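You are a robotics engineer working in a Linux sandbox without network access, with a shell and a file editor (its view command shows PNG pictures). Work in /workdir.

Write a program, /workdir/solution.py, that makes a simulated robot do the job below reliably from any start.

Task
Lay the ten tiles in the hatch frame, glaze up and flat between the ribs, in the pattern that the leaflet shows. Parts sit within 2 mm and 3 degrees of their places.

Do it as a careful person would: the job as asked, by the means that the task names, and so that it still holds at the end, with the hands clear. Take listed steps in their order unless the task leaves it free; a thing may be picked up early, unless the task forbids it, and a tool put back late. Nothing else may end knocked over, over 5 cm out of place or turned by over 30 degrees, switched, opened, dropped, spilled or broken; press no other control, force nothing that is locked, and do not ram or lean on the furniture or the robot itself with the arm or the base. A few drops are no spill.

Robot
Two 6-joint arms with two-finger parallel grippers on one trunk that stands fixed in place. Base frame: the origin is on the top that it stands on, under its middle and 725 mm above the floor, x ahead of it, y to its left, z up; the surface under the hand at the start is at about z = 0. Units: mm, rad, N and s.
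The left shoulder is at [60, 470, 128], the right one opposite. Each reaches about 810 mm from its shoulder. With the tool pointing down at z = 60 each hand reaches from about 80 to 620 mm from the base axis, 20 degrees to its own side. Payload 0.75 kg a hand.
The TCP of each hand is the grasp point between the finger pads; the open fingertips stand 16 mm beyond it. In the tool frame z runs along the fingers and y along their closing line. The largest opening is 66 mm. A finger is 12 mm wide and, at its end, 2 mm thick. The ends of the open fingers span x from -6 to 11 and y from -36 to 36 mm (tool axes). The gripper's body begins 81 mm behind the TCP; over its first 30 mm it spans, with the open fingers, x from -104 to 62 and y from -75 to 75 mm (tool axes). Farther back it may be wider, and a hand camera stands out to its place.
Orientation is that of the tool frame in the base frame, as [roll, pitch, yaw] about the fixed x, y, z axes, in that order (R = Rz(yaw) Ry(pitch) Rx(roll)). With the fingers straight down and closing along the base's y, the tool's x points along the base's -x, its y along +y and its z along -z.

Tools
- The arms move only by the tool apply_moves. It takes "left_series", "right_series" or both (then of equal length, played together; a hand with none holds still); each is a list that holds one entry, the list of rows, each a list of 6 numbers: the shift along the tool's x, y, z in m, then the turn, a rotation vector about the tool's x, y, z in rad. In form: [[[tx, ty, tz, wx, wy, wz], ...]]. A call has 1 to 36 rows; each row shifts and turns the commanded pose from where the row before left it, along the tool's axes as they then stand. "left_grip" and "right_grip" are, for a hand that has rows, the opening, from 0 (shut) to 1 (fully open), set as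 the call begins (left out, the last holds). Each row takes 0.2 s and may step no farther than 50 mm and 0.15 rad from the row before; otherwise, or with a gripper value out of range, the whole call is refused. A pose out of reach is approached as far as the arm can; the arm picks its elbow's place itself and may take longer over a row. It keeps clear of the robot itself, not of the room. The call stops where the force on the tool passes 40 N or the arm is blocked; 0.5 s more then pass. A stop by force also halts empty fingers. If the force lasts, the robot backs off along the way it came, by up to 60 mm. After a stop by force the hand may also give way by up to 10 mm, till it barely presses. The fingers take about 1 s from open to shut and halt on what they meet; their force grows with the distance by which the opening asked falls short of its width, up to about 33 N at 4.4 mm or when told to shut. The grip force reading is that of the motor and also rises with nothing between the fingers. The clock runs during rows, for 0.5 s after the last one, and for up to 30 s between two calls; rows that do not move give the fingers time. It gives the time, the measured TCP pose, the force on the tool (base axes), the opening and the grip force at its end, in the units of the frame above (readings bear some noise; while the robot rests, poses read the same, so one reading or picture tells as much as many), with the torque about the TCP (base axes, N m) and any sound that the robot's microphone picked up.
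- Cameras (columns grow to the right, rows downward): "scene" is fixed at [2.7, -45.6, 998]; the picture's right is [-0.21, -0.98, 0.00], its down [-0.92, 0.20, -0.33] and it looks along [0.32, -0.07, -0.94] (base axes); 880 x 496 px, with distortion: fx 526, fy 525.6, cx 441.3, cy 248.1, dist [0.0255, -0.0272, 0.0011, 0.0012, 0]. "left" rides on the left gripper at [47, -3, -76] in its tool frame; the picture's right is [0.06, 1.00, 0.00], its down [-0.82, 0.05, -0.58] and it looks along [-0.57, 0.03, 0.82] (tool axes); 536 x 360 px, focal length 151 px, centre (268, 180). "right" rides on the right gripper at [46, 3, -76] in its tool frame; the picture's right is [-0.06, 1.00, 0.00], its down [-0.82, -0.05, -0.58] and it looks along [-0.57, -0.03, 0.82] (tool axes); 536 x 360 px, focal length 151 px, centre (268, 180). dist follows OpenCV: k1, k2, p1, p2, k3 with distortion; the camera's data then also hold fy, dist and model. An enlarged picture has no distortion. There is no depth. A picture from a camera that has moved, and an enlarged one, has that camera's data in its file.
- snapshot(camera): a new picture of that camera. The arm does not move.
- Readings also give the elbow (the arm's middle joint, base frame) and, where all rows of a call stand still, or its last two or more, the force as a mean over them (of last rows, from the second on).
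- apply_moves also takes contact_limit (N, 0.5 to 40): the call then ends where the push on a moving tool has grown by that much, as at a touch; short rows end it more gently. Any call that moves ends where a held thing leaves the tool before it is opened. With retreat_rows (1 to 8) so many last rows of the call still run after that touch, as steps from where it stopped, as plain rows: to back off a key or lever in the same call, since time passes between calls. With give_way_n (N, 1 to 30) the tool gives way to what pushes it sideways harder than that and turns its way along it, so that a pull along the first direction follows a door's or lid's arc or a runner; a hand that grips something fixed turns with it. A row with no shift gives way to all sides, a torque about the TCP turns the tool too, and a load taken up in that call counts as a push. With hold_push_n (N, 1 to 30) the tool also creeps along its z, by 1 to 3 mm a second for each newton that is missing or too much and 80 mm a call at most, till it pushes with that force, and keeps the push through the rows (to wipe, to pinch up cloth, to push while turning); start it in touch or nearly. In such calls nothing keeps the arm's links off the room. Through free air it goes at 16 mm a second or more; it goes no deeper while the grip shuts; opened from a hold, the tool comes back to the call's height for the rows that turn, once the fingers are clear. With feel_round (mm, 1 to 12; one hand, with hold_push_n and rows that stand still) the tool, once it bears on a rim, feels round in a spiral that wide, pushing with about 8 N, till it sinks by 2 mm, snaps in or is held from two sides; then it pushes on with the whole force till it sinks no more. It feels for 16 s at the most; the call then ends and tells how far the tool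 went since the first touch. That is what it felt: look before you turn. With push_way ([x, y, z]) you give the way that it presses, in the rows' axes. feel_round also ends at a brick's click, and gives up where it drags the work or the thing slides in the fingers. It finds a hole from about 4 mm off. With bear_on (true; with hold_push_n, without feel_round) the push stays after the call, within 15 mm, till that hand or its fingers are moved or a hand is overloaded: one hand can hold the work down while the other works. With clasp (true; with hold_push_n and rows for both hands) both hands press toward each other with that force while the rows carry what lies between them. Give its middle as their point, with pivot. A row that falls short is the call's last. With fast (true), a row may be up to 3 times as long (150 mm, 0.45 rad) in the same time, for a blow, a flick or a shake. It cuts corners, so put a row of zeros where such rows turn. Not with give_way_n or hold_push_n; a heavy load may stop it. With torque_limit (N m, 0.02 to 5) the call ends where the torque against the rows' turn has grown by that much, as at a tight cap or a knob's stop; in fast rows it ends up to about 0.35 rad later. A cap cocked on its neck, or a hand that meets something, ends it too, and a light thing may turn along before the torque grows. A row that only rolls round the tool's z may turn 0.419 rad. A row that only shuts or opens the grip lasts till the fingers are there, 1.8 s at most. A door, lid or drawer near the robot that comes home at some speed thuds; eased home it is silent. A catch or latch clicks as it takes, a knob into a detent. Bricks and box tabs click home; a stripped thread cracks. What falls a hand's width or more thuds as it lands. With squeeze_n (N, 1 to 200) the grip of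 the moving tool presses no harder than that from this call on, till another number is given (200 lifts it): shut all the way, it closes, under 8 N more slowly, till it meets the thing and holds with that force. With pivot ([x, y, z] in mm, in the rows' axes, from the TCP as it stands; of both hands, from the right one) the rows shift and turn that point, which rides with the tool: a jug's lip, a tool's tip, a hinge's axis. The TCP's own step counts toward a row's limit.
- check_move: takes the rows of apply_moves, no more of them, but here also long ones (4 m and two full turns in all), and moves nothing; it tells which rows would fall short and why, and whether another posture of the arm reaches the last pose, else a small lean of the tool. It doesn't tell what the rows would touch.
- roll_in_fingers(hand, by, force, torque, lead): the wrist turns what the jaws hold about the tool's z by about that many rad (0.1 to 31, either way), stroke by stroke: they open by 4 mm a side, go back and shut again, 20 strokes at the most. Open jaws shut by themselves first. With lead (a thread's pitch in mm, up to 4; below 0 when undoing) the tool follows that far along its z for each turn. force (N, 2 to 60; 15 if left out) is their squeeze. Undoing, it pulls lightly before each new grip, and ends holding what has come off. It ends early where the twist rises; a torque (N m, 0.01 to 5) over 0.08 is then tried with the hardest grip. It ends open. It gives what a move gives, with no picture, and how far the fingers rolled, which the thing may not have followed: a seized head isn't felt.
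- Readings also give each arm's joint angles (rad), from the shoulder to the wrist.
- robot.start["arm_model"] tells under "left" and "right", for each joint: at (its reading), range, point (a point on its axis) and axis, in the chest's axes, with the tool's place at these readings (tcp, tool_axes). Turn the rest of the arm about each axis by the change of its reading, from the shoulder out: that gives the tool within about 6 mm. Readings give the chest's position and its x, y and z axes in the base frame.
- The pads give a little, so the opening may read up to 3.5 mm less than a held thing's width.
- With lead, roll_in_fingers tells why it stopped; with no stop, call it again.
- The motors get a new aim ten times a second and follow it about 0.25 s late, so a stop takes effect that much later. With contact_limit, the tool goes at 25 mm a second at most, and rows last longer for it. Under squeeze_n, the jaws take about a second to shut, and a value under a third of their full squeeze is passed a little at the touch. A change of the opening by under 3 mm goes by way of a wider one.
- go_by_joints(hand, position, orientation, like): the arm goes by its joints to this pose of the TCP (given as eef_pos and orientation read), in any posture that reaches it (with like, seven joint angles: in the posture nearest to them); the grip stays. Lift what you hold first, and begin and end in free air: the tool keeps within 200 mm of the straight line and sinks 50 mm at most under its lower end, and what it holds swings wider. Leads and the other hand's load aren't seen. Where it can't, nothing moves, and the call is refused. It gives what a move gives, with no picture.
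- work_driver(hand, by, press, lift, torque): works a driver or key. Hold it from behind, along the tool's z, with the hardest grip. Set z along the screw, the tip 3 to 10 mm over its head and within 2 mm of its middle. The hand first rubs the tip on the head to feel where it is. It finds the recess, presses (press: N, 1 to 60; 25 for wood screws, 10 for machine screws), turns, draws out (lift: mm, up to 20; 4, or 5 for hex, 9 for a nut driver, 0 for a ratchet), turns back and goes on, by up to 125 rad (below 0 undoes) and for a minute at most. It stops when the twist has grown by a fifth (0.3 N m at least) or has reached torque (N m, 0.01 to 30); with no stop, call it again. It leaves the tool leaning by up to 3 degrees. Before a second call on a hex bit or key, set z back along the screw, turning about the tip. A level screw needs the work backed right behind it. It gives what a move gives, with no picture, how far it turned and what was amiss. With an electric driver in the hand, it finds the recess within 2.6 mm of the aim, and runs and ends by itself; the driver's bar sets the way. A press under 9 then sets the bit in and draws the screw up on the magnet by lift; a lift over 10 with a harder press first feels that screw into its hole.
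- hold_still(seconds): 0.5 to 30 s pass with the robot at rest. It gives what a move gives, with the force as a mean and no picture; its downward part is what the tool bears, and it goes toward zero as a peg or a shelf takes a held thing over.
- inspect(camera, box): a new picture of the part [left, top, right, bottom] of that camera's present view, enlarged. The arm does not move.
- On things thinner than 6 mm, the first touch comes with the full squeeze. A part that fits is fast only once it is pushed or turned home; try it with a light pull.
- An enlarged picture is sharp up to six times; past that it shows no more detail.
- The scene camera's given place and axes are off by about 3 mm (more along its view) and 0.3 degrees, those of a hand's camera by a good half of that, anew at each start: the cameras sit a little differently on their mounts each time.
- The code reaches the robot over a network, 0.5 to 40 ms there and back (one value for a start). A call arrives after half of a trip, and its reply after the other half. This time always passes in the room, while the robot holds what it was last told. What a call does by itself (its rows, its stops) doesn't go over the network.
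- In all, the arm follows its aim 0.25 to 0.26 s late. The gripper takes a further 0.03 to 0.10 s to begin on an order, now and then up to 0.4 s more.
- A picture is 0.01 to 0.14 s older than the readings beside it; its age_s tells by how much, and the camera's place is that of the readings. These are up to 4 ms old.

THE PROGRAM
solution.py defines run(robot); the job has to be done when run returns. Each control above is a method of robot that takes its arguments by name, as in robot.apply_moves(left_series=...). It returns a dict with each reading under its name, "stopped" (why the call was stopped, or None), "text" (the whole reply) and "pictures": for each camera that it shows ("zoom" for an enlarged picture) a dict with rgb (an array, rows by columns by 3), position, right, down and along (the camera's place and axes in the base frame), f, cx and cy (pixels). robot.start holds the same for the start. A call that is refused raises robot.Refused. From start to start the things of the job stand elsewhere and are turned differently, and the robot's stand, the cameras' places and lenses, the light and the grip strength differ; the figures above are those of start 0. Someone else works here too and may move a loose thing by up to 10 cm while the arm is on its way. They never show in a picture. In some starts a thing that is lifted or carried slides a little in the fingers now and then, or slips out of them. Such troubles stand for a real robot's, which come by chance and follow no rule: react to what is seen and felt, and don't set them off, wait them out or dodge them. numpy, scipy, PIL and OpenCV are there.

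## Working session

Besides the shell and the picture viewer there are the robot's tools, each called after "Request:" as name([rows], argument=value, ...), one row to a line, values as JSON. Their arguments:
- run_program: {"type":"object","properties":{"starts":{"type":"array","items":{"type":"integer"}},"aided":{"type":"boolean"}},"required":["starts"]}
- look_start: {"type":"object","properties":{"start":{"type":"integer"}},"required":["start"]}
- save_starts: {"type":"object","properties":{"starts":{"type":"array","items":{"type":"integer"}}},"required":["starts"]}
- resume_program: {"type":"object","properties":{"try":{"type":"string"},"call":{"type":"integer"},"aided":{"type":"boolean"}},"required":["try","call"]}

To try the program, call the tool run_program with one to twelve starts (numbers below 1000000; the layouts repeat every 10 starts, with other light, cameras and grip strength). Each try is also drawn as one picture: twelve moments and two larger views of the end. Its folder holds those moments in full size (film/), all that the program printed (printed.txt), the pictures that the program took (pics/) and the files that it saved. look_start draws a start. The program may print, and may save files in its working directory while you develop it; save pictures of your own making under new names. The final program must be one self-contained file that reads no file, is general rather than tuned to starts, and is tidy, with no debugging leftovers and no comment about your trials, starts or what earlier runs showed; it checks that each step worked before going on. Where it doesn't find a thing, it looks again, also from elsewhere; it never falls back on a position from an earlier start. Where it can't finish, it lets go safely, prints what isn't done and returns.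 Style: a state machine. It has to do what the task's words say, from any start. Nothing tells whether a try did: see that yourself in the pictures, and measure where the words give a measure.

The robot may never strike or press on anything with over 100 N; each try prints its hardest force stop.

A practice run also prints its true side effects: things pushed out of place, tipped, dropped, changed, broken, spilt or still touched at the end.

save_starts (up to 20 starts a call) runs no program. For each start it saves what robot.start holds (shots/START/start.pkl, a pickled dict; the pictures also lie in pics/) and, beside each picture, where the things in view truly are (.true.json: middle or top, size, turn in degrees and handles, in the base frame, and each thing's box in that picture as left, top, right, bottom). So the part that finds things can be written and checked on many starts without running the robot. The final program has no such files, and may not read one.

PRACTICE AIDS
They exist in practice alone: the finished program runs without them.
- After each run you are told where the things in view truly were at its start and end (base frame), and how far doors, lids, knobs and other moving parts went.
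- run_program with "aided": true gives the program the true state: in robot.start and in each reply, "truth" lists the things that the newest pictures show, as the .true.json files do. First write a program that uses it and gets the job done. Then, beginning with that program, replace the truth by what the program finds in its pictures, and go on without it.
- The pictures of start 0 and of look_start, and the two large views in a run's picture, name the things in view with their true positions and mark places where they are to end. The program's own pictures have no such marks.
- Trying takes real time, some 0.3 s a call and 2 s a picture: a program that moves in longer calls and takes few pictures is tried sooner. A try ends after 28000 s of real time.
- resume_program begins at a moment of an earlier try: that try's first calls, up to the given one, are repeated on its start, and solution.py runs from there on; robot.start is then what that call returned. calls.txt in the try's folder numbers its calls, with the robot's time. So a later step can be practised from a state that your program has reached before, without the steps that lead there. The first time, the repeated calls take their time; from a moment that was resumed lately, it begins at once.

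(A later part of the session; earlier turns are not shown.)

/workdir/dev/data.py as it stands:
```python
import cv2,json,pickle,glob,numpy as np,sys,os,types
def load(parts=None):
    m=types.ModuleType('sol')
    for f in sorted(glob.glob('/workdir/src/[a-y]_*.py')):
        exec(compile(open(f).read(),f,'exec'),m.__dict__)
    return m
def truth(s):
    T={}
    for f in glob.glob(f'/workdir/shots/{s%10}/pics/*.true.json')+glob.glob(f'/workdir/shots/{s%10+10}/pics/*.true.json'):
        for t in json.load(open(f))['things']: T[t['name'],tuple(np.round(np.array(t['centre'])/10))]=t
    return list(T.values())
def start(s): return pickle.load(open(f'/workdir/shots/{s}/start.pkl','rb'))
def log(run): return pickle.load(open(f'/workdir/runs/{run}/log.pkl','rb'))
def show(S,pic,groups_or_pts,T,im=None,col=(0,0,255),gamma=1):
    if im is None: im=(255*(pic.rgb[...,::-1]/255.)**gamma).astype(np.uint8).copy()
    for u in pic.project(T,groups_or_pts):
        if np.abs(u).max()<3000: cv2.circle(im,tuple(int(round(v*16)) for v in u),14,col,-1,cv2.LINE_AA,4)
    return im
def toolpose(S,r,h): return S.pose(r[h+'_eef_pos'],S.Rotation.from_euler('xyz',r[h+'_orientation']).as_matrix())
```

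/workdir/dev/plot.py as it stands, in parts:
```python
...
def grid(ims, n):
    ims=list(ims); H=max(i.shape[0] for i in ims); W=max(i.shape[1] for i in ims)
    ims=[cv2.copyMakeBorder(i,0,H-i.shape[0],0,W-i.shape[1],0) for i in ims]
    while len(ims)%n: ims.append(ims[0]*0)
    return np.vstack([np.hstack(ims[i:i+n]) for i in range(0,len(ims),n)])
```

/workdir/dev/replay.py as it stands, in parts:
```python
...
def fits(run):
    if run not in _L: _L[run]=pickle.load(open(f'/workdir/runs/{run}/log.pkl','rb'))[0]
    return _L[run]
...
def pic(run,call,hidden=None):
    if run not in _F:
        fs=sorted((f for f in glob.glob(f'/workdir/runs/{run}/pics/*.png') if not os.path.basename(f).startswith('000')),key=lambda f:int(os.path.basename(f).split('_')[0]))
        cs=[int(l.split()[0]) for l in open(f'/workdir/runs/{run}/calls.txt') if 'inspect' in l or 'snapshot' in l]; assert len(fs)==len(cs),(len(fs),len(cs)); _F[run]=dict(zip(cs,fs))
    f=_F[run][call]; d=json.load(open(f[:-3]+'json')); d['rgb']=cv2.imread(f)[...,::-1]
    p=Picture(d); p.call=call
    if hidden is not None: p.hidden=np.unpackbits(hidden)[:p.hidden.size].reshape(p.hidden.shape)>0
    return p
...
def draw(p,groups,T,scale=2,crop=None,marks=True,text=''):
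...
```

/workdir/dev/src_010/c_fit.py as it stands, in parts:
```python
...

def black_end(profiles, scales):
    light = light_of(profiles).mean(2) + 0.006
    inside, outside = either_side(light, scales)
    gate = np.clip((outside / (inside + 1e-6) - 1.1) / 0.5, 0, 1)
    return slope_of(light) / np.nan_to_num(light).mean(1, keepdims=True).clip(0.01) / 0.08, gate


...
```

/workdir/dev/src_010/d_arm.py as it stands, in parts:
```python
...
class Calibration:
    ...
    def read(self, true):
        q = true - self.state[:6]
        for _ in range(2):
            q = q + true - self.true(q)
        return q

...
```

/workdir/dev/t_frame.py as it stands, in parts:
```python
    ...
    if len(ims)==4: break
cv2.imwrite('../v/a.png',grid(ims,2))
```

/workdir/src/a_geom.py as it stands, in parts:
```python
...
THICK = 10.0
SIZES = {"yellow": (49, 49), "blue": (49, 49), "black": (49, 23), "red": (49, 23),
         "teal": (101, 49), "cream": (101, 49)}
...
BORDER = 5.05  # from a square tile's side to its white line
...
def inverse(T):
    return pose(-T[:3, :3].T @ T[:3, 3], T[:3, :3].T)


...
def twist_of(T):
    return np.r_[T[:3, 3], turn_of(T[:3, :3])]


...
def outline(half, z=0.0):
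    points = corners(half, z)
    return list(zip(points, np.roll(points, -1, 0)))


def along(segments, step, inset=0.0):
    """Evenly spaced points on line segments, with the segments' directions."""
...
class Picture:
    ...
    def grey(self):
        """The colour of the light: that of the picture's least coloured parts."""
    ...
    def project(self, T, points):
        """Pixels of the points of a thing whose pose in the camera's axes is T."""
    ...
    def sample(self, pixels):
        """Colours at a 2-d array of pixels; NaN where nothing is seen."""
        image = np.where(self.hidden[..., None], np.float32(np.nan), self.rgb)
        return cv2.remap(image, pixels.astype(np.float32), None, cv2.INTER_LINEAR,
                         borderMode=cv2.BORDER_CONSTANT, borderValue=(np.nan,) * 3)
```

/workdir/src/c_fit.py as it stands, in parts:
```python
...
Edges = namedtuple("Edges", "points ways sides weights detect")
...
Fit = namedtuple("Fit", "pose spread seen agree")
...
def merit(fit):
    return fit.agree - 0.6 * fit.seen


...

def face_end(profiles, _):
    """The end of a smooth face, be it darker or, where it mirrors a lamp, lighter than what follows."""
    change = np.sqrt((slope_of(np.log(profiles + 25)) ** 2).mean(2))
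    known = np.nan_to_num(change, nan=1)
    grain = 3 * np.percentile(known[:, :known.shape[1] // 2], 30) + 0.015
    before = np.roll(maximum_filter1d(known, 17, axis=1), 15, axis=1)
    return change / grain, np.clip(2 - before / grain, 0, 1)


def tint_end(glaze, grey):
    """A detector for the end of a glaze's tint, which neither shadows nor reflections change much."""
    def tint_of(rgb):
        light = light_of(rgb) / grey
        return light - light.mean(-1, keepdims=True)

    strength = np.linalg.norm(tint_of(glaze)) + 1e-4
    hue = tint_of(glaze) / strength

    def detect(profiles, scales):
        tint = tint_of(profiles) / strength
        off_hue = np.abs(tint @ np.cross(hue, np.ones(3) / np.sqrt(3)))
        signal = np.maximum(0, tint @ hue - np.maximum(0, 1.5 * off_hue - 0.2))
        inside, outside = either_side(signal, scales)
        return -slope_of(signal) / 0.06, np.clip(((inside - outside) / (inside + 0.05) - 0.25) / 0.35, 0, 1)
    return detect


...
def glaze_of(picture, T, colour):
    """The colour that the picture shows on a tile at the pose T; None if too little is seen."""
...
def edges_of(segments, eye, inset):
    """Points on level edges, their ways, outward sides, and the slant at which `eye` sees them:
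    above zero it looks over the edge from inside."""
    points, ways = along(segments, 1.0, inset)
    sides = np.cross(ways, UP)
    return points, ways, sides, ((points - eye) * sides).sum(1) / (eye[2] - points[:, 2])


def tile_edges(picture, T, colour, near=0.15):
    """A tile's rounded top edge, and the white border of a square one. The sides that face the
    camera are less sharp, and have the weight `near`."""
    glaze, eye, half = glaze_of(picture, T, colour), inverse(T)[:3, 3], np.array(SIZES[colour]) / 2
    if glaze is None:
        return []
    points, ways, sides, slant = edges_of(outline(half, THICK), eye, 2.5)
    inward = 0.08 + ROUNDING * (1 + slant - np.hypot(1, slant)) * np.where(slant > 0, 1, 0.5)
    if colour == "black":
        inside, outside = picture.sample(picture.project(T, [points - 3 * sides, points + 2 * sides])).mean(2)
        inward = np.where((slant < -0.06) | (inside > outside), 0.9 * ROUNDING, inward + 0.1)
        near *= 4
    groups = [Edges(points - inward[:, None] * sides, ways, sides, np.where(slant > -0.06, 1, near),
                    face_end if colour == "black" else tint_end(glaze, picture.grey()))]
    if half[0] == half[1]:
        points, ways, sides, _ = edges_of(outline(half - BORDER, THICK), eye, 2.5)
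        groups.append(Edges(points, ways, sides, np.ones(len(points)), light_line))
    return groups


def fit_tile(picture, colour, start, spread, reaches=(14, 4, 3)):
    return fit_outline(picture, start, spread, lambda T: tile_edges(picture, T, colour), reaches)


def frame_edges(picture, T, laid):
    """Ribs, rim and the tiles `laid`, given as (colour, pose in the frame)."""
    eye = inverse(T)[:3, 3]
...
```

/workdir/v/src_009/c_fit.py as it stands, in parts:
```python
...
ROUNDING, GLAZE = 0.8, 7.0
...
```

```bash
cd /workdir/dev; cat > t3.py <<'E'
from t_black import *
ims=[]
for k in (23,24,29,65,66,68,41,72):
    p,T=tab[k]; im=draw(p,[],T,2,None,False)
    for u in (p.project(T,along(outline((24.5,11.5),10),3)[0])+.5)*2-.5: cv2.circle(im,tuple(int(round(v*16)) for v in u),14,(0,255,0),-1,cv2.LINE_AA,4)
    u=(p.project(T,[0,0,10])*2).astype(int); im=im[max(0,u[1]-200):u[1]+200,u[0]-200:u[0]+200].copy(); cv2.putText(im,f"{k} {p.call}",(3,13),0,.45,(255,0,255)); ims.append(im)
cv2.imwrite('../v/a.png',grid(ims,4))
E
python3 t3.py
```

```text
(no output)
```

View /workdir/v/a.png

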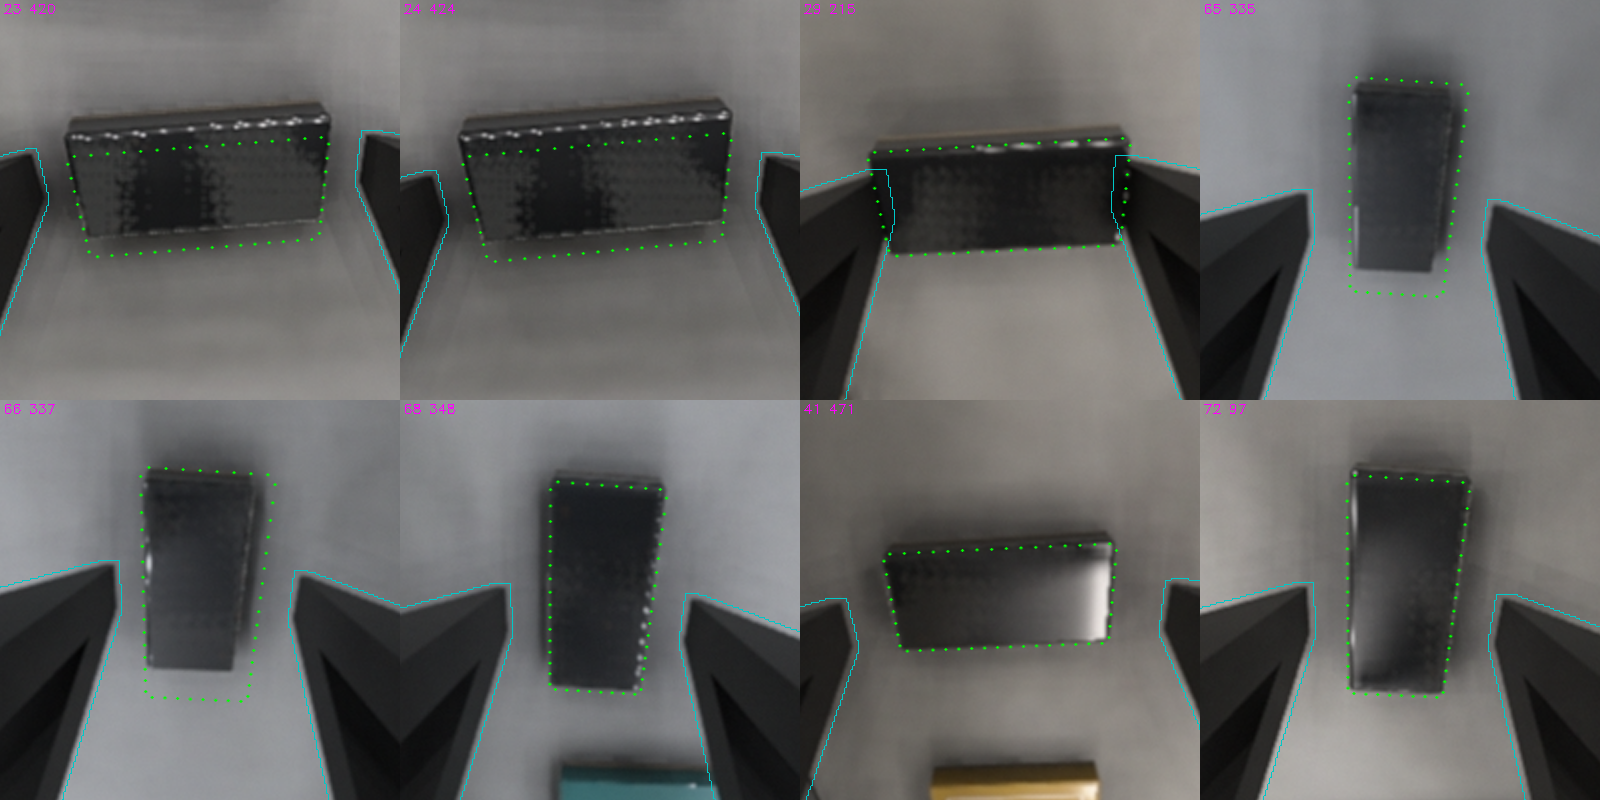

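```bash
cd /workdir; python3 - <<'E'
s=open('src/c_fit.py').read()
old=open('dev/src_010/c_fit.py').read()
be=old[old.index('def black_end'):old.index('def tint_end')]
s=s.replace('def face_end',be+'def face_end')
s=s.replace("return change / grain, np.clip(2 - before / grain, 0, 1)\n\n\n\n","return change / grain, np.clip(2 - before / grain, 0, 1)\n\n\n")
a=s.index('def tile_edges'); b=s.index('def fit_tile')
s=s[:a]+'''def tile_edges(picture, T, colour, near=0.15):
    """A tile's rounded top edge, and the white border of a square one. The sides that face the
    camera are less sharp, and have the weight `near`."""
    glaze, eye, half = glaze_of(picture, T, colour), inverse(T)[:3, 3], np.array(SIZES[colour]) / 2
    if glaze is None:
        return []
    points, ways, sides, slant = edges_of(outline(half, THICK), eye, 2.5)
    inward = 0.08 + ROUNDING * (1 + slant - np.hypot(1, slant)) * np.where(slant > 0, 1, 0.5)
    far = slant > -0.06

    def group(inward, weights, detect):
        return Edges(points - inward[:, None] * sides, ways, sides, weights, detect)

    if colour == "black":
        inside, outside = picture.sample(picture.project(T, [points - 3 * sides, points + 2 * sides])).mean(2)
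        dark = far & ~(inside > outside)
        return [group(inward + 0.07, 0.6 * dark, black_end),
                group(np.where(dark, inward + 0.27, ROUNDING - 0.1), np.where(far, 1 - 0.6 * dark, 2 * near), face_end)]
    groups = [group(inward, np.where(far, 1, near), tint_end(glaze, picture.grey()))]
    if half[0] == half[1]:
        points, ways, sides, _ = edges_of(outline(half - BORDER, THICK), eye, 2.5)
        groups.append(Edges(points, ways, sides, np.ones(len(points)), light_line))
    return groups


'''+s[b:]
open('src/c_fit.py','w').write(s)
E
cd dev; cat > t.py <<'E'
from replay import *
RUNS=['009_start2','009_start7','010_start10','010_start11','010_start14','010_start16']
for run in RUNS:
    last=None
    for e in fits(run):
        if e['name']!='fit_tile' or e['args'][0]!='black' or e['state']!='approach': continue
        p=pic(run,e['call'],e['hidden']); f=fit_tile(p,*e['args'][:3],(16,6,3)); W=e['camera']@f.pose; W0=e['camera']@e['fit'][0]
        print(run[-7:],e['call'],'start z %.0f'%(e['camera']@e['args'][1])[2,3],'old %d/%d'%(e['fit'][3],e['fit'][2]),twist_of(W0)*DEG,'new %d/%d'%(f.agree,f.seen),twist_of(W)*DEG,'merit %.1f'%merit(f))
E
python3 t.py
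```

```text
Traceback (most recent call last):
  File "/workdir/dev/t.py", line 7, in <module>
    p=pic(run,e['call'],e['hidden']); f=fit_tile(p,*e['args'][:3],(16,6,3)); W=e['camera']@f.pose; W0=e['camera']@e['fit'][0]
                                                                               ~^^^^^^^^^^
KeyError: 'camera'
```

```bash
cd /workdir/dev; sed -i "s/RUNS=\['009_start2','009_start7',/RUNS=[/" t.py; python3 t.py
```

```text
start10 240 start z 0 old 26/26 [ 383.6 -435.6    0.8   -0.    -0.   169.5] new 27/28 [ 383.7 -435.6    0.9   -0.    -0.1  169.7] merit 10.5
start10 407 start z -0 old 40/42 [346.9  89.2   0.2  -0.1   0.1  84.5] new 38/42 [346.9  89.3   0.7  -0.    0.1  84.4] merit 13.8
start10 427 start z 0 old 29/29 [193.5  54.7   0.6   0.1   0.   90.7] new 30/31 [193.4  54.7   1.1   0.   -0.   90.6] merit 11.8
start11 119 start z -0 old 29/29 [ 264.4 -561.     0.2    0.     0.    34.2] new 30/32 [ 264.5 -561.     0.3    0.     0.1   33.9] merit 10.8
start11 487 start z 0 old 25/28 [412.2  80.3   0.2  -0.   -0.  129.8] new 24/30 [412.2  80.3   0.5  -0.   -0.  129.8] merit 6.8
start11 487 start z 5 old 23/27 [412.7  80.8   0.7  -2.4  -7.6 129.4] new 23/30 [412.5  80.6   1.3  -0.5  -2.  129.7] merit 5.8
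start11 487 start z 12 old 23/27 [412.8  81.1   1.4  -0.9  -9.4 129.1] new 24/30 [412.4  80.8   1.9   1.3  -3.  129.6] merit 5.9
start11 487 start z 19 old 27/32 [418.1  81.7  19.3  -0.5  -4.3 129.4] new 32/48 [417.8  81.4  20.3   2.9   1.4 129.2] merit 3.6
start11 487 start z 0 old 6/9 [345.3 -29.8  -0.4   0.1  -0.2 173.6] new 0/10 [346.5 -36.8   0.    0.   -0.  172.5] merit -6.2
start11 487 start z 5 old 6/8 [350.6 -27.4   2.5   1.9  -0.5 172.8] new 4/11 [349.  -27.2   2.5   1.6  -0.6 173.1] merit -2.8
start11 487 start z 12 old 6/11 [354.8 -20.4   9.4   1.9  -0.5 172.7] new 5/13 [355.7 -20.7   9.2   2.6  -0.7 173. ] merit -3.2
start11 487 start z 19 old 7/10 [359.  -13.4  16.3   2.3  -0.6 172.8] new 4/12 [360.7 -13.9  16.    2.5  -0.2 172.9] merit -3.1
start11 487 start z 0 old 25/28 [412.2  80.3   0.2  -0.   -0.  129.8] new 24/30 [412.2  80.3   0.5  -0.1  -0.  129.8] merit 6.8
start11 487 start z 5 old 23/27 [412.7  80.8   0.7  -2.5  -7.7 129.5] new 24/30 [412.4  80.6   1.3  -0.3  -1.6 129.8] merit 6.0
start11 487 start z 12 old 23/27 [412.7  81.    1.3  -1.1  -9.1 129.2] new 24/30 [412.5  80.8   1.8   0.7  -2.7 129.7] merit 5.9
start11 487 start z 19 old 37/46 [416.1  81.1  16.2   7.5   4.3 128.9] new 28/48 [413.6  86.7  20.6   1.3   1.3 129.4] merit -0.0
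start11 503 start z -0 old 30/30 [295.7  31.5   0.2  -0.    0.  179.3] new 28/32 [295.7  31.4   0.5  -0.   -0.  179.2] merit 8.7
start14 84 start z 0 old 27/28 [ 189.7 -243.6    0.3    0.     0.   158.5] new 27/30 [ 189.8 -243.7    0.8   -0.    -0.   158.4] merit 8.8
start14 100 start z -0 old 41/44 [160.7  61.    0.    0.    0.  149.4] new 36/44 [160.7  61.    0.3   0.    0.  149.3] merit 10.2
start14 331 start z -0 old 29/46 [487.  331.5   0.5  -0.1   0.   84.4] new 30/46 [484.  332.    0.8  -0.1   0.1  84.1] merit 2.6
start14 331 start z 5 old 37/43 [486.1 336.3  14.    1.9  -4.3  85.1] new 29/46 [484.  331.6   0.5  -2.8   0.7  83.7] merit 2.4
start14 331 start z 12 old 42/54 [486.2 336.7  14.5   0.7  -3.4  85.1] new 38/53 [486.  336.6  14.9   0.5  -2.4  84.9] merit 6.4
start14 331 start z 19 old 44/54 [485.9 336.9  15.5  -1.5   1.   84.5] new 38/54 [486.  337.   16.1  -1.6   0.4  84.6] merit 6.4
start14 331 start z -0 old 29/46 [487.  331.5   0.5  -0.1   0.   84.2] new 30/46 [484.  332.    0.8  -0.1   0.1  83.9] merit 3.0
start14 331 start z 5 old 34/42 [485.8 332.   13.5   3.1  -6.1  84.9] new 33/46 [483.8 331.3  -0.5  -3.7   3.2  83.6] merit 5.6
start14 331 start z 12 old 45/54 [485.9 336.8  15.2  -1.9   1.8  84.3] new 36/53 [486.1 336.7  15.    0.2  -2.2  84.9] merit 4.2
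start14 331 start z 19 old 45/54 [485.9 336.9  15.5  -1.3   1.1  84.4] new 39/54 [486.  337.   16.   -1.6   0.5  84.4] merit 7.0
start14 333 start z -0 old 32/40 [483.7 331.8   0.2  -0.1   0.1  83.3] new 31/40 [483.7 332.    0.5  -0.1   0.1  83.4] merit 7.2
start14 333 start z 5 old 34/40 [483.6 331.6   0.2  -1.6   2.9  83.4] new 31/40 [483.4 331.5   0.   -1.8   4.7  83.4] merit 7.6
start14 333 start z 12 old 43/48 [485.8 338.4  19.1  -2.2   3.6  83.4] new 37/48 [485.8 338.4  19.3  -2.8   4.6  83.2] merit 8.8
start14 333 start z 19 old 42/48 [485.7 338.5  19.5  -1.6   3.9  83.3] new 37/48 [485.7 338.6  19.8  -1.4   3.8  83.2] merit 8.8
start14 333 start z 0 old 32/40 [483.7 331.8   0.2  -0.1   0.1  83.4] new 31/40 [483.7 332.    0.5  -0.1   0.1  83.4] merit 7.2
start14 333 start z 5 old 32/40 [483.6 331.7   0.4  -1.4   2.3  83.4] new 31/40 [483.4 331.6   0.2  -1.8   4.   83.5] merit 7.2
start14 333 start z 12 old 43/48 [485.8 338.4  19.1  -2.4   3.3  83.4] new 37/48 [485.8 338.4  19.3  -2.6   4.3  83.2] merit 9.2
start14 333 start z 19 old 42/48 [485.8 338.5  19.4  -1.4   3.3  83.3] new 37/48 [485.7 338.6  19.8  -1.5   3.6  83.2] merit 9.2
start14 341 start z -0 old 35/41 [483.2 334.3   0.5   0.   -0.   83.3] new 31/41 [483.1 334.2   0.6   0.   -0.   83.5] merit 6.8
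start14 341 start z 5 old 42/45 [486.5 334.1  12.2  -8.8  -2.7  83.7] new 25/37 [485.6 331.3  10.1  -1.4   0.   84. ] merit 3.5
start14 341 start z 12 old 39/48 [484.6 329.3  18.   -0.2   0.7  83.4] new 30/45 [485.4 331.4  10.6  -1.6   1.8  83.5] merit 3.2
start14 341 start z 19 old 39/49 [484.8 329.   19.   -1.2  -1.3  83.4] new 34/49 [484.7 329.   19.4  -0.   -1.   83.4] merit 5.0
start14 341 start z -0 old 35/41 [483.2 334.3   0.4   0.   -0.   83.3] new 31/41 [483.1 334.2   0.6   0.   -0.   83.5] merit 7.0
start14 341 start z 5 old 36/44 [485.6 334.6  10.    2.7  -1.   83.5] new 30/42 [483.7 334.2   1.8  -2.8  -3.4  83.5] merit 5.8
start14 341 start z 12 old 38/45 [484.9 334.2  17.5  -0.9   3.6  83.3] new 31/44 [485.7 334.6  11.4   2.2  -1.4  83.3] merit 5.6
start14 341 start z 19 old 38/46 [485.2 334.7  18.6   0.1   0.1  83.3] new 29/46 [485.2 334.7  19.3   0.6  -0.1  83.4] merit 1.6
start14 343 start z -0 old 41/46 [483.5 334.5   0.4   0.   -0.1  83.6] new 34/46 [483.4 334.4   0.7   0.   -0.1  83.6] merit 7.0
start14 343 start z 5 old 43/50 [485.1 334.3  14.2  -2.    0.7  83.6] new 30/42 [485.4 332.    7.8  -4.6   4.8  83.3] merit 4.8
start14 343 start z 12 old 43/50 [485.1 334.2  14.5  -1.7   1.1  83.5] new 31/49 [485.6 334.    9.3  -0.9   0.9  83.4] merit 1.8
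start14 343 start z 19 old 43/50 [485.1 334.2  14.7  -2.1   0.9  83.5] new 34/53 [484.4 329.1  15.4  -0.5   0.9  83.6] merit 2.4
start14 343 start z -0 old 41/46 [483.5 334.5   0.4   0.   -0.1  83.6] new 34/46 [483.4 334.4   0.7   0.   -0.1  83.6] merit 7.0
start14 343 start z 5 old 43/50 [484.4 334.4  13.9   1.8   3.4  83.5] new 33/46 [483.6 334.6   0.6   0.5  -2.9  83.4] merit 6.4
start14 343 start z 12 old 43/50 [484.9 334.2  14.5  -1.    1.6  83.5] new 31/49 [485.2 334.1   9.5   1.7   2.3  83.4] merit 1.8
start14 343 start z 19 old 43/50 [485.  334.3  14.8  -1.1   1.8  83.5] new 34/53 [484.3 329.1  15.4  -0.2   1.3  83.6] merit 2.4
start16 93 start z 0 old 42/44 [369.  255.1   0.   -0.    0.   69.7] new 38/45 [369.1 255.2   0.5  -0.1   0.   69.6] merit 11.6
start16 230 start z 0 old 43/43 [ 446.4 -316.2   -0.4    0.     0.2  163.9] new 39/44 [ 446.3 -316.5    0.3    0.     0.   163.7] merit 12.8
```

```bash
cd /workdir/dev; cat > t.py <<'E'
from replay import *
for run in ['010_start10','010_start11','010_start14','010_start16']:
    print(run); best={}
    for e in fits(run):
        if e['name']=='fit_frame':
            f=Fit(*e['fit']); 
            if e['call'] not in best or merit(f)>merit(Fit(*best[e['call']]['fit'])): best[e['call']]=e
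    for sl in range(10):
        t='  %d'%sl
        for st in('carry_over','lay','check'):
            x=np.array([(e['fit'][2],100*e['fit'][3]/e['fit'][2],*np.sqrt(np.diag(e['fit'][1]))*DEG) for e in best.values() if e['slot']==sl and e['state']==st])
            if len(x): t+='  | %s n%2d seen %3.0f..%3.0f share %2.0f..%3.0f sdxy %.2f'%(st[:3],len(x),x[:,0].min(),x[:,0].max(),x[:,1].min(),x[:,1].max(),x[:,2:4].max())
        print(t)
E
python3 t.py; python3 t_check.py yellow,blue,red,teal,cream 010_start10 010_start11 010_start14 010_start16
```

```text
010_start10
  0  | car n 1 seen 270..270 share 97.. 97 sdxy 0.07  | lay n 4 seen 165..218 share 93.. 96 sdxy 0.10  | che n10 seen 176..211 share 95.. 98 sdxy 0.08
  1  | car n 2 seen 242..249 share 90.. 96 sdxy 0.07  | lay n10 seen 204..250 share 92.. 96 sdxy 0.06  | che n 2 seen 161..212 share 84.. 97 sdxy 0.09
  2  | car n 1 seen 221..221 share 87.. 87 sdxy 0.07  | lay n 3 seen 131..194 share 77.. 83 sdxy 0.08  | che n10 seen  54..180 share 89.. 98 sdxy 0.19
  3  | car n 1 seen 215..215 share 89.. 89 sdxy 0.07  | lay n 6 seen 190..219 share 78.. 82 sdxy 0.06  | che n 4 seen  91..177 share 91.. 99 sdxy 0.16
  4  | car n 1 seen 190..190 share 91.. 91 sdxy 0.07  | lay n 3 seen 132..169 share 88.. 95 sdxy 0.08  | che n 2 seen  52..203 share 85.. 93 sdxy 0.18
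  5  | car n 1 seen 178..178 share 94.. 94 sdxy 0.10  | lay n 3 seen 122..130 share 91.. 92 sdxy 0.08  | che n 8 seen  83..213 share 82.. 95 sdxy 0.17
  6  | car n 1 seen  95.. 95 share 83.. 83 sdxy 0.14  | lay n 3 seen  76.. 90 share 70.. 78 sdxy 0.11  | che n10 seen  44.. 79 share 80.. 92 sdxy 0.21
  7  | car n 1 seen  91.. 91 share 87.. 87 sdxy 0.16  | lay n 5 seen  66.. 98 share 75.. 86 sdxy 0.12  | che n10 seen  37..183 share 69.. 80 sdxy 0.39
  8  | car n 1 seen  64.. 64 share 82.. 82 sdxy 0.18  | lay n 4 seen  63.. 72 share 71.. 95 sdxy 0.13  | che n 2 seen  41.. 80 share 78.. 88 sdxy 0.21
  9  | car n 1 seen  76.. 76 share 84.. 84 sdxy 0.19  | lay n 4 seen  58.. 66 share 80.. 91 sdxy 0.14  | che n 2 seen  41..112 share 71.. 89 sdxy 0.28
010_start11
  0  | car n 1 seen 224..224 share 99.. 99 sdxy 0.11  | lay n 4 seen 141..179 share 99..100 sdxy 0.11  | che n 8 seen 168..210 share 94.. 98 sdxy 0.08
  1  | car n 1 seen 242..242 share 98.. 98 sdxy 0.06  | lay n 3 seen 191..237 share 99..100 sdxy 0.05  | che n 2 seen 163..189 share 95.. 99 sdxy 0.09
  2  | car n 5 seen 180..211 share 88.. 97 sdxy 0.08  | lay n41 seen 110..181 share 71.. 93 sdxy 0.15  | che n10 seen  42..198 share 95..100 sdxy 0.31
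  3  | car n 1 seen 214..214 share 96.. 96 sdxy 0.06  | lay n 3 seen 160..203 share 83.. 87 sdxy 0.05  | che n 2 seen  67..182 share 91.. 91 sdxy 0.20
  4  | car n 1 seen 188..188 share 92.. 92 sdxy 0.06  | lay n 3 seen 128..130 share 94.. 98 sdxy 0.08  | che n 4 seen  45..179 share 97..100 sdxy 0.16
  5  | car n 1 seen 155..155 share 91.. 91 sdxy 0.10  | lay n 2 seen 136..150 share 85.. 89 sdxy 0.07  | che n10 seen  80..211 share 89.. 99 sdxy 0.15
  6  | car n 1 seen  89.. 89 share 79.. 79 sdxy 0.12  | lay n 3 seen  77.. 84 share 76.. 87 sdxy 0.09  | che n10 seen  32.. 77 share 81.. 96 sdxy 0.23
  7  | car n 1 seen  85.. 85 share 77.. 77 sdxy 0.16  | lay n 4 seen  80.. 87 share 78.. 92 sdxy 0.10  | che n 2 seen  46.. 66 share 79.. 87 sdxy 0.22
  8  | car n 1 seen  64.. 64 share 96.. 96 sdxy 0.19  | lay n 3 seen  55.. 64 share 93.. 97 sdxy 0.13  | che n10 seen  28.. 78 share 61.. 94 sdxy 0.24
  9  | car n 1 seen  58.. 58 share 88.. 88 sdxy 0.19  | lay n 3 seen  53.. 56 share 90.. 92 sdxy 0.13  | che n 4 seen  25..108 share 76.. 98 sdxy 0.92
010_start14
  0  | car n 1 seen 300..300 share 96.. 96 sdxy 0.07  | lay n 2 seen 160..233 share 90..100 sdxy 0.10  | che n 2 seen 198..217 share 93.. 96 sdxy 0.07
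  1  | car n 1 seen 228..228 share 97.. 97 sdxy 0.11  | lay n 3 seen 159..191 share 93.. 94 sdxy 0.12  | che n 2 seen 179..205 share 92.. 98 sdxy 0.08
  2  | car n 1 seen 113..113 share 99.. 99 sdxy 0.13  | lay n10 seen  77.. 88 share 87.. 97 sdxy 0.14  | che n10 seen  69..198 share 79.. 98 sdxy 0.20
  3  | car n 1 seen 214..214 share 96.. 96 sdxy 0.07  | lay n 2 seen 190..197 share 92.. 93 sdxy 0.05  | che n10 seen  88..198 share 87.. 95 sdxy 0.13
  4  | car n 1 seen 208..208 share 99.. 99 sdxy 0.06  | lay n 5 seen 133..142 share 98..100 sdxy 0.09  | che n 4 seen  70..164 share 94..100 sdxy 0.16
  5  | car n 1 seen 230..230 share 95.. 95 sdxy 0.07  | lay n 6 seen 141..187 share 94.. 99 sdxy 0.06  | che n10 seen  54..183 share 83.. 95 sdxy 0.20
  6  | car n11 seen 104..117 share 65.. 71 sdxy 0.13
  7  | car n10 seen  95..109 share 70.. 76 sdxy 0.15  | lay n11 seen  85..121 share 67.. 75 sdxy 0.13  | che n10 seen  34..193 share 72.. 95 sdxy 0.37
  8  | car n 2 seen  64.. 78 share 69.. 76 sdxy 0.19  | lay n 4 seen  57.. 62 share 81.. 84 sdxy 0.13  | che n10 seen  44.. 86 share 63.. 87 sdxy 0.25
  9  | car n 1 seen  67.. 67 share 81.. 81 sdxy 0.15  | lay n 2 seen  80.. 89 share 73.. 74 sdxy 0.11  | che n10 seen  27..136 share 56.. 76 sdxy 0.55
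010_start16
  0  | car n 1 seen 271..271 share 98.. 98 sdxy 0.06  | lay n 5 seen 205..275 share 95.. 99 sdxy 0.07  | che n 2 seen 185..214 share 94..100 sdxy 0.07
  1  | car n 1 seen 221..221 share 97.. 97 sdxy 0.11  | lay n 3 seen 147..173 share 92.. 97 sdxy 0.12  | che n 2 seen 167..204 share 96.. 97 sdxy 0.08
  2  | car n 1 seen 115..115 share 94.. 94 sdxy 0.12  | lay n 5 seen  71.. 96 share 86.. 94 sdxy 0.15  | che n10 seen  69..197 share 87.. 98 sdxy 0.19
  3  | car n 1 seen 210..210 share 95.. 95 sdxy 0.06  | lay n 3 seen 184..196 share 90.. 91 sdxy 0.05  | che n 2 seen  72..250 share 94.. 98 sdxy 0.13
  4  | car n 1 seen 211..211 share 92.. 92 sdxy 0.06  | lay n 3 seen 130..142 share 90.. 93 sdxy 0.08  | che n 2 seen  70..185 share 90.. 96 sdxy 0.16
  5  | car n 2 seen 151..171 share 79.. 97 sdxy 0.10  | lay n 8 seen 112..152 share 77.. 98 sdxy 0.11  | che n10 seen  36..204 share 80.. 90 sdxy 0.36
  6  | car n11 seen  89..115 share 71.. 75 sdxy 0.14  | lay n10 seen  85.. 99 share 60.. 72 sdxy 0.10
  7  | car n 1 seen  78.. 78 share 73.. 73 sdxy 0.33  | lay n 3 seen  65.. 80 share 73.. 76 sdxy 0.18  | che n10 seen  31..198 share 75.. 87 sdxy 0.33
  8  | car n 6 seen  58.. 85 share 68.. 75 sdxy 0.20  | lay n 7 seen  58.. 71 share 70.. 82 sdxy 0.18  | che n10 seen  30..152 share 76.. 94 sdxy 0.30
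  9  | car n11 seen  56.. 78 share 53.. 65 sdxy 0.47
10 74 yellow ok    F198/208 T103/103 F170/176 T109/112 s  16 [ 0.4 -0.2 -0.5  0.2 -0.4  0.1] [0.1 0.1 0.1 0.3 0.3 0.2] off 0.4 -0.8 -0.2
10 83 yellow ok    F194/205 T102/102 F175/178 T103/107 s  16 [-0.2  0.5 -0.5  0.2 -0.4  0.1] [0.1 0.1 0.1 0.3 0.3 0.2] off 0.5 -0.8 -0.2
10 92 yellow ok    F193/203 T104/105 F175/178 T107/109 s  19 [-0.3  0.9 -0.5  0.2 -0.4  0. ] [0.1 0.1 0.1 0.3 0.3 0.2] off 0.9 -0.7 -0.2
10 101 yellow ok    F195/206 T104/104 F178/181 T104/106 s  13 [-0.3  0.  -0.5  0.2 -0.4 -0.1] [0.1 0.1 0.1 0.3 0.3 0.2] off 0.3 -0.7 -0.2
10 111 yellow ok    F200/211 T103/103 F171/175 T109/111 s  20 [-0.3  0.9 -0.5  0.2 -0.5  0. ] [0.1 0.1 0.1 0.3 0.3 0.2] off 0.9 -0.7 -0.2
10 238   blue ok    F155/161 T104/104 F177/212 T102/111 s   4 [-0.5 -0.2 -0.1 -0.1 -0.3 -0. ] [0.1 0.1 0.1 0.3 0.3 0.2] off 0.5 -0.2 0.1
10 343    red R4/21  F164/176 T 34/ 34 F 88/ 90 T 25/ 27 s  95 [ 1.5 -0.9  1.4 -2.1 -4.1 -1.1] [0.1 0.2 0.2 1.4 0.7 0.3] off 1.8 -0.8 3.6
10 353    red ok    F158/173 T 33/ 33 F 90/ 90 T 26/ 40 s   6 [-0.6 -0.1 -0.  -2.3  0.3  0.3] [0.2 0.2 0.2 1.4 0.7 0.3] off 0.6 -0.6 0.5
10 396    red R13/29  F 48/ 51 T 19/ 34 F173/203 T 26/ 26 s 394 [  4.4  -1.7  -1.1   0.5 -10.5  -2. ] [0.8 0.6 1.2 2.6 1.4 0.6] off 5.2 -5.6 3.5
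10 511   teal ok    F 38/ 47 T 91/ 95 F 66/ 72 T 65/ 65 s  25 [-0.9  0.   0.5  0.7 -0.8  0.5] [0.1 0.1 0.1 0.4 0.2 0.1] off 1.1 -0.6 1.5
10 520   teal ok    F 37/ 46 T 73/ 75 F 68/ 74 T 68/ 68 s  19 [-1.1  0.3  0.3 -0.2 -0.6  0.4] [0.1 0.1 0.1 0.4 0.2 0.1] off 1.2 -0.3 0.9
10 529   teal ok    F 36/ 45 T 93/ 96 F 72/ 78 T 66/ 65 s  20 [-1.   0.2  0.1  0.  -0.8  0.4] [0.1 0.1 0.1 0.4 0.2 0.1] off 1.1 -0.6 0.8
10 538   teal ok    F 34/ 43 T 74/ 76 F 69/ 75 T 68/ 68 s  24 [-0.8 -0.1  0.4 -0.  -0.9  0.3] [0.1 0.1 0.1 0.5 0.2 0.1] off 1.0 -0.4 1.1
10 548   teal ok    F 34/ 43 T 74/ 74 F 67/ 73 T 67/ 67 s  21 [-1.   0.2  0.  -0.6 -0.7  0.3] [0.1 0.1 0.1 0.5 0.2 0.1] off 1.1 -0.8 0.9
10 605   teal R2/22  F 25/ 37 T 50/ 60 F130/167 T 68/ 93 s 663 [ 2.5  1.   4.8 -5.3 -4.9  0.4] [0.1 0.1 0.2 0.6 0.3 0.1] off 2.7 -1.8 11.4
10 614   teal ok    F 29/ 37 T 66/ 66 F137/181 T 32/ 92 s  76 [-0.   2.  -1.6 -0.5 -0.1 -0.3] [0.1 0.2 0.4 0.4 0.7 0.3] off 2.3 -1.9 -1.3
10 623   teal ok    F 29/ 37 T 67/ 69 F132/182 T 31/ 93 s  81 [-0.2  2.2 -1.5 -0.5 -0.1 -0.4] [0.1 0.2 0.3 0.4 0.7 0.3] off 2.5 -1.8 -1.2
10 633   teal ok    F 29/ 38 T 68/ 70 F142/178 T 27/ 92 s  88 [-0.8  2.  -1.6 -0.6 -0.2 -0.3] [0.1 0.2 0.3 0.4 0.7 0.3] off 2.3 -2.0 -1.1
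10 643   teal ok    F 29/ 40 T 68/ 69 F142/177 T 32/ 94 s  95 [-0.8  2.5 -1.5 -0.6 -0.1 -0.2] [0.1 0.2 0.3 0.4 0.7 0.3] off 2.7 -1.9 -1.1
10 671  cream ok    F 35/ 40 T 95/ 95 F 62/ 80 T 54/ 61 s  10 [-0.1  0.  -0.2  1.1  0.3 -0.1] [0.1 0.1 0.1 0.5 0.2 0.1] off 0.2 -1.0 0.5
10 703  cream ok    F 36/ 41 T 71/ 71 F 80/112 T 94/ 94 s   9 [-0.5  0.4  0.1 -0.5  0.2  0. ] [0.1 0.1 0.1 0.3 0.2 0.1] off 0.6 -0.3 0.5
11 65 yellow ok    F193/204 T106/106 F172/175 T115/121 s  12 [-0.1  0.3 -0.3  0.4 -0.5  0.2] [0.1 0.1 0.1 0.3 0.3 0.2] off 0.4 -0.7 0.0
11 74 yellow ok    F196/206 T104/104 F173/177 T112/119 s  16 [-0.4  0.9 -0.3  0.3 -0.4 -0. ] [0.1 0.1 0.1 0.3 0.3 0.2] off 0.9 -0.6 0.0
11 83 yellow ok    F192/203 T103/103 F165/168 T116/120 s  16 [-0.3  0.5 -0.3  0.3 -0.5 -0.2] [0.1 0.1 0.1 0.3 0.3 0.2] off 0.6 -0.7 0.0
11 93 yellow ok    F197/209 T103/104 F168/171 T110/120 s  11 [-0.2  0.1 -0.3  0.4 -0.5 -0.1] [0.1 0.1 0.1 0.3 0.3 0.2] off 0.2 -0.7 0.0
11 117   blue ok    F161/163 T 98/ 98 F179/188 T111/123 s   4 [ 0.1  0.  -0.1 -0.4 -0.4 -0.1] [0.1 0.1 0.1 0.3 0.3 0.2] off 0.1 -0.4 0.3
11 424    red ok    F165/182 T 35/ 35 F 61/ 67 T 26/ 29 s   6 [ 0.6 -0.3  0.1 -2.3 -0.1 -0.1] [0.1 0.2 0.2 1.3 0.6 0.3] off 0.7 -0.4 0.6
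11 474    red R3/21  F 44/ 44 T 31/ 31 F169/175 T 27/ 30 s  56 [-1.3  0.1  1.1 -1.5  2.6 -0.5] [0.1 0.2 0.2 1.3 0.7 0.3] off 1.5 -0.4 2.5
11 484    red ok    F 46/ 46 T 31/ 31 F173/179 T 26/ 29 s   3 [ 0.   0.1 -0.1 -1.8 -0.2  0.1] [0.2 0.2 0.2 1.3 0.7 0.3] off 0.1 -0.5 0.4
11 586   teal ok    F 30/ 37 T 70/ 72 F 65/ 69 T 52/ 52 s  16 [-0.2 -0.3 -0.2 -0.3 -0.8 -0. ] [0.1 0.1 0.2 0.5 0.2 0.1] off 0.3 -1.0 0.6
11 595   teal ok    F 32/ 38 T 69/ 72 F 64/ 77 T 51/ 51 s  27 [-0.5  0.  -0.6 -0.8 -0.7  0.1] [0.1 0.1 0.2 0.5 0.2 0.1] off 0.5 -1.5 0.4
11 604   teal ok    F 32/ 40 T 71/ 72 F 67/ 74 T 52/ 54 s  31 [-0.5  0.3 -0.6 -0.9 -0.7  0.2] [0.1 0.1 0.2 0.5 0.2 0.1] off 0.6 -1.6 0.4
11 613   teal ok    F 29/ 31 T 72/ 73 F 67/ 73 T 53/ 53 s  34 [-0.5  0.3 -0.6 -1.1 -0.6  0.1] [0.1 0.1 0.2 0.5 0.2 0.1] off 0.6 -1.7 0.4
11 623   teal ok    F 32/ 33 T 69/ 72 F 61/ 71 T 54/ 54 s  36 [-0.5  0.3 -0.7 -1.2 -0.5  0.1] [0.1 0.1 0.2 0.5 0.2 0.1] off 0.5 -1.7 0.2
11 659   teal ok    F 36/ 46 T 95/ 95 F 57/ 66 T 45/ 67 s  11 [-0.2  0.6  0.1 -1.3  0.1 -0.4] [0.1 0.1 0.2 0.5 0.2 0.1] off 1.0 -0.6 0.8
11 689  cream ok    F 29/ 36 T 94/ 94 F 35/ 84 T 28/ 89 s   9 [ 0.4 -0.1 -0.4  0.2 -0.6  0.1] [0.1 0.3 0.6 1.4 0.4 0.2] off 0.4 -1.0 0.2
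11 699  cream ok    F 28/ 35 T 94/ 95 F 33/ 80 T  6/ 50 s  16 [ 0.6  0.4 -0.5  0.  -0.7  0.1] [0.1 0.3 0.6 1.4 0.4 0.2] off 0.7 -1.2 0.1
11 709  cream ok    F 27/ 34 T 94/ 94 F 46/ 84 T 31/ 54 s  14 [ 0.4  0.4 -0.5 -0.  -0.7 -0. ] [0.1 0.2 0.6 1.3 0.4 0.2] off 0.4 -1.1 0.1
11 719  cream ok    F 26/ 28 T 94/ 95 F 48/ 81 T 40/ 52 s 144 [ 0.6  0.1 -1.6 -2.5 -1.1  0.1] [0.1 0.1 0.2 0.4 0.2 0.1] off 0.7 -3.6 0.4
11 730  cream ok    F 25/ 27 T 74/ 74 F 38/ 78 T 27/ 91 s  19 [ 1.2  0.6 -0.6  0.1 -0.7  0. ] [0.1 0.3 0.6 1.4 0.4 0.2] off 1.2 -1.2 0.1
11 771  cream R4/21  F 17/ 39 T 53/ 54 F 78/ 99 T 91/ 91 s 350 [-0.3 -1.6  1.5 -4.4  0.  -0.1] [0.1 0.1 0.1 0.4 0.2 0.1] off 1.8 -0.5 3.4
11 781  cream ok    F 39/ 39 T 59/ 60 F 81/108 T 91/ 91 s   6 [ 0.   0.3  0.1  0.1  0.4 -0.1] [0.1 0.1 0.1 0.4 0.2 0.1] off 0.5 -0.4 0.5
14 33 yellow ok    F203/217 T107/111 F191/198 T104/104 s   6 [ 0.4 -0.3 -0.2  0.2 -0.2 -0. ] [0.1 0.1 0.1 0.3 0.3 0.2] off 0.4 -0.4 -0.1
14 81   blue ok    F188/205 T108/111 F175/179 T 98/102 s  10 [-0.3 -0.2 -0.4 -0.2  0.3  0.1] [0.1 0.1 0.1 0.3 0.3 0.2] off 0.3 -0.6 -0.2
14 222    red ok    F 77/ 88 T 35/ 35 F184/194 T 23/ 38 s  23 [-0.7  0.5 -0.3  5.2  0.1  0.2] [0.2 0.2 0.2 1.3 0.7 0.3] off 0.8 -1.3 0.8
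14 231    red ok    F 88/ 97 T 35/ 35 F187/198 T 24/ 39 s  22 [-0.7  0.6 -0.3  5.2  0.1  0.1] [0.2 0.2 0.2 1.4 0.7 0.3] off 0.8 -1.4 0.8
14 240    red ok    F 85/ 94 T 35/ 35 F183/195 T 24/ 39 s  21 [-0.6  0.3 -0.3  5.2  0.1  0.1] [0.2 0.2 0.2 1.4 0.7 0.3] off 0.6 -1.4 0.8
14 249    red ok    F 87/ 97 T 36/ 36 F184/197 T 24/ 39 s  30 [-0.4 -0.4 -0.4  5.  -0.2  0.1] [0.2 0.2 0.2 1.4 0.7 0.3] off 0.5 -1.5 0.7
14 259    red ok    F 83/ 95 T 35/ 35 F183/196 T 24/ 39 s  20 [-0.2  0.2 -0.3  5.3 -0.1  0. ] [0.2 0.2 0.2 1.4 0.7 0.3] off 0.3 -1.4 0.8
14 319    red R3/21  F154/164 T 28/ 28 F 70/ 70 T 28/ 29 s  44 [-1.1 -0.3  1.2  1.   1.6  0.1] [0.1 0.2 0.2 1.4 0.7 0.3] off 1.1 0.3 2.0
14 329    red ok    F153/162 T 27/ 27 F 69/ 70 T 34/ 35 s   9 [ 0.4 -0.6 -0.3  0.3 -1.2  0.5] [0.1 0.2 0.2 1.4 0.6 0.3] off 0.8 -0.8 0.3
14 569   teal R2/22  F 24/ 34 T 60/ 60 F140/183 T 61/ 94 s  42 [ 1.  -0.3  0.4 -1.  -1.  -1. ] [0.1 0.1 0.2 0.5 0.2 0.1] off 1.4 -1.0 1.7
14 578   teal ok    F 29/ 34 T 63/ 63 F137/189 T 79/ 97 s  54 [ 0.4  0.7 -1.   0.6  0.3 -0.1] [0.1 0.1 0.1 0.5 0.2 0.1] off 0.8 -1.5 -0.5
14 587   teal ok    F 29/ 33 T 62/ 65 F141/192 T 87/ 97 s  58 [ 0.3 -0.1 -1.   0.9  0.3 -0.2] [0.1 0.1 0.1 0.4 0.2 0.1] off 0.4 -1.7 -0.3
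14 596   teal ok    F 27/ 33 T 64/ 66 F137/190 T 89/ 97 s  60 [-0.6 -0.1 -1.   0.9  0.3 -0.2] [0.1 0.1 0.1 0.4 0.2 0.1] off 0.7 -1.7 -0.4
14 606   teal ok    F 32/ 33 T 66/ 67 F139/188 T 79/ 96 s  62 [-0.8 -0.4 -1.   0.9  0.4 -0.1] [0.1 0.1 0.2 0.4 0.2 0.1] off 0.8 -1.8 -0.3
14 637  cream R4/21  F 51/ 85 T 90/ 95 F 39/ 45 T 38/ 71 s  49 [-0.4  1.3  0.4  2.2  0.2  0.8] [0.1 0.2 0.4 1.3 0.3 0.1] off 2.0 -0.7 1.5
14 646  cream ok    F 58/ 81 T 94/ 95 F 38/ 45 T 41/ 72 s  14 [-0.3  0.4 -0.3 -0.   1.1  0.3] [0.1 0.2 0.4 1.2 0.4 0.1] off 0.6 -1.2 0.6
14 655  cream ok    F 60/ 84 T 94/ 94 F 37/ 44 T 42/ 72 s  12 [ 0.1  0.3 -0.3 -0.2  1.   0.3] [0.1 0.2 0.4 1.2 0.4 0.1] off 0.6 -1.2 0.7
14 664  cream ok    F 59/ 81 T 94/ 94 F 39/ 45 T 44/ 70 s  20 [ 0.5 -0.3  0.5 -0.8  0.1 -0. ] [0.1 0.1 0.1 0.5 0.2 0.1] off 0.5 0.1 0.9
14 674  cream ok    F 58/ 80 T 94/ 95 F 38/ 45 T 39/ 70 s  12 [-0.  -0.1 -0.4 -0.   1.   0.3] [0.1 0.2 0.4 1.2 0.4 0.1] off 0.3 -1.4 0.5
14 696  cream ok    F 90/138 T 59/ 60 F 20/ 29 T 92/ 92 s  16 [ 0.5  0.  -0.2  1.2 -0.4 -0.5] [0.1 0.1 0.1 0.4 0.2 0.1] off 0.8 -1.1 0.6
14 705  cream ok    F 94/135 T 64/ 65 F 20/ 27 T 81/ 91 s 110 [ 0.5  1.  -1.2  0.9 -1.4 -0.6] [0.1 0.1 0.1 0.4 0.2 0.1] off 1.5 -2.8 0.4
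14 714  cream ok    F 86/131 T 63/ 64 F 20/ 27 T 13/ 68 s 186 [-1.7  4.4  1.  -1.3 -0.7 -1.7] [0.1 0.2 0.3 0.4 0.8 0.4] off 5.9 -0.2 2.2
14 724  cream ok    F 86/134 T 59/ 60 F 20/ 29 T 69/ 93 s 208 [ 0.7  1.3 -1.8  0.8 -1.9 -0.9] [0.1 0.1 0.2 0.4 0.2 0.1] off 2.1 -3.8 0.3
14 734  cream ok    F 93/131 T 63/ 64 F  8/ 27 T  5/ 88 s   4 [ 0.2  0.4  0.1  0.7  0.3 -0.3] [0.1 0.2 0.4 0.5 0.8 0.4] off 0.6 -0.5 0.7
16 45 yellow ok    F201/214 T107/115 F183/184 T 99/ 99 s   5 [-0.3  0.1 -0.3  0.1 -0.2 -0.1] [0.1 0.1 0.1 0.3 0.3 0.2] off 0.3 -0.4 -0.2
16 91   blue ok    F162/167 T104/117 F195/203 T105/105 s   8 [-0.7 -0.  -0.3  0.2  0.3 -0. ] [0.1 0.1 0.1 0.3 0.3 0.2] off 0.7 -0.5 -0.1
16 193    red ok    F 70/ 72 T 27/ 28 F235/250 T 33/ 36 s   6 [ 0.  -0.  -0.2  3.5  0.2  0.4] [0.1 0.2 0.2 1.9 0.6 0.3] off 0.2 -1.0 0.5
16 228    red ok    F167/185 T 26/ 28 F 67/ 69 T 35/ 36 s   7 [-0.6  0.4  0.3 -0.2 -0.3 -0.5] [0.1 0.2 0.2 1.5 0.6 0.3] off 0.7 0.1 0.5
16 434   teal ok    F 30/ 35 T 62/ 63 F144/193 T 71/ 96 s  44 [-0.5 -0.6 -0.9  0.1  0.5 -0.1] [0.1 0.1 0.1 0.4 0.2 0.1] off 0.7 -1.3 -0.5
16 443   teal ok    F 25/ 31 T 51/ 53 F149/191 T 66/ 97 s  30 [ 0.4  0.4 -0.5 -1.9  0.1  0.2] [0.1 0.1 0.2 0.5 0.2 0.1] off 0.5 -1.4 0.4
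16 452   teal ok    F 27/ 33 T 60/ 61 F146/192 T 87/ 97 s  76 [-0.4 -0.3 -1.1  0.4  0.7 -0.1] [0.1 0.1 0.1 0.4 0.2 0.1] off 0.5 -1.9 -0.4
16 461   teal ok    F 25/ 30 T 52/ 52 F157/195 T 65/ 97 s  33 [ 0.5  0.4 -0.5 -2.   0.1  0.2] [0.1 0.1 0.2 0.5 0.2 0.1] off 0.6 -1.4 0.4
16 471   teal ok    F 27/ 33 T 53/ 54 F148/197 T 68/ 98 s  39 [ 0.4  0.2 -0.9 -0.7  0.4  0.1] [0.1 0.1 0.2 0.5 0.2 0.1] off 0.4 -1.6 -0.3
16 534  cream R2/22  F 27/ 35 T 52/ 56 F116/144 T 98/ 98 s 410 [ 1.5  0.6  1.9  0.2 -3.  -0.2] [0.1 0.1 0.1 0.4 0.2 0.1] off 1.6 -0.9 4.6
16 543  cream R1/20  F 28/ 32 T 52/ 57 F116/151 T 98/ 98 s 196 [ 0.2 -0.1  1.3 -0.2 -2.1 -0. ] [0.1 0.1 0.1 0.4 0.2 0.1] off 0.2 -0.7 3.3
16 552  cream ok    F 28/ 30 T 47/ 52 F115/148 T 97/ 97 s  21 [-0.3  0.4  0.3 -0.1 -0.7  0.1] [0.1 0.1 0.2 0.4 0.2 0.1] off 0.5 -0.3 1.0
16 562  cream ok    F 28/ 35 T 48/ 54 F116/152 T 96/ 96 s  26 [ 0.2 -0.2  0.2 -0.2 -1.  -0.1] [0.1 0.1 0.1 0.4 0.2 0.1] off 0.2 -0.8 1.2
16 572  cream ok    F 28/ 33 T 49/ 52 F116/145 T 97/ 97 s  15 [ 0.2 -0.2  0.3 -0.2 -0.7 -0. ] [0.1 0.1 0.2 0.4 0.2 0.1] off 0.2 -0.3 1.0
```

```bash
cd /workdir/dev; cat > t.py <<'E'
from replay import *
ims=[]
for run,sl,st,k in [('010_start10',6,'lay',-1),('010_start10',8,'lay',-1),('010_start11',7,'carry_over',0),('010_start16',9,'carry_over',0),('010_start11',8,'check',1),('010_start14',9,'check',1)]:
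    best={}
    for e in fits(run):
        if e['name']=='fit_frame' and e['slot']==sl and e['state']==st:
            if e['call'] not in best or merit(Fit(*e['fit']))>merit(Fit(*best[e['call']]['fit'])): best[e['call']]=e
    e=list(best.values())[k]; p=pic(run,e['call'],e['hidden']); T=e['fit'][0]
    ims.append(draw(p,frame_edges(p,T,e['args'][2]),T,1.45,None,True,f"{run[-7:]} {e['call']} {st} {e['fit'][3]:.0f}/{e['fit'][2]:.0f}"))
cv2.imwrite('../v/a.png',grid(ims,2))
E
python3 t.py
```

```text
(no output)
```

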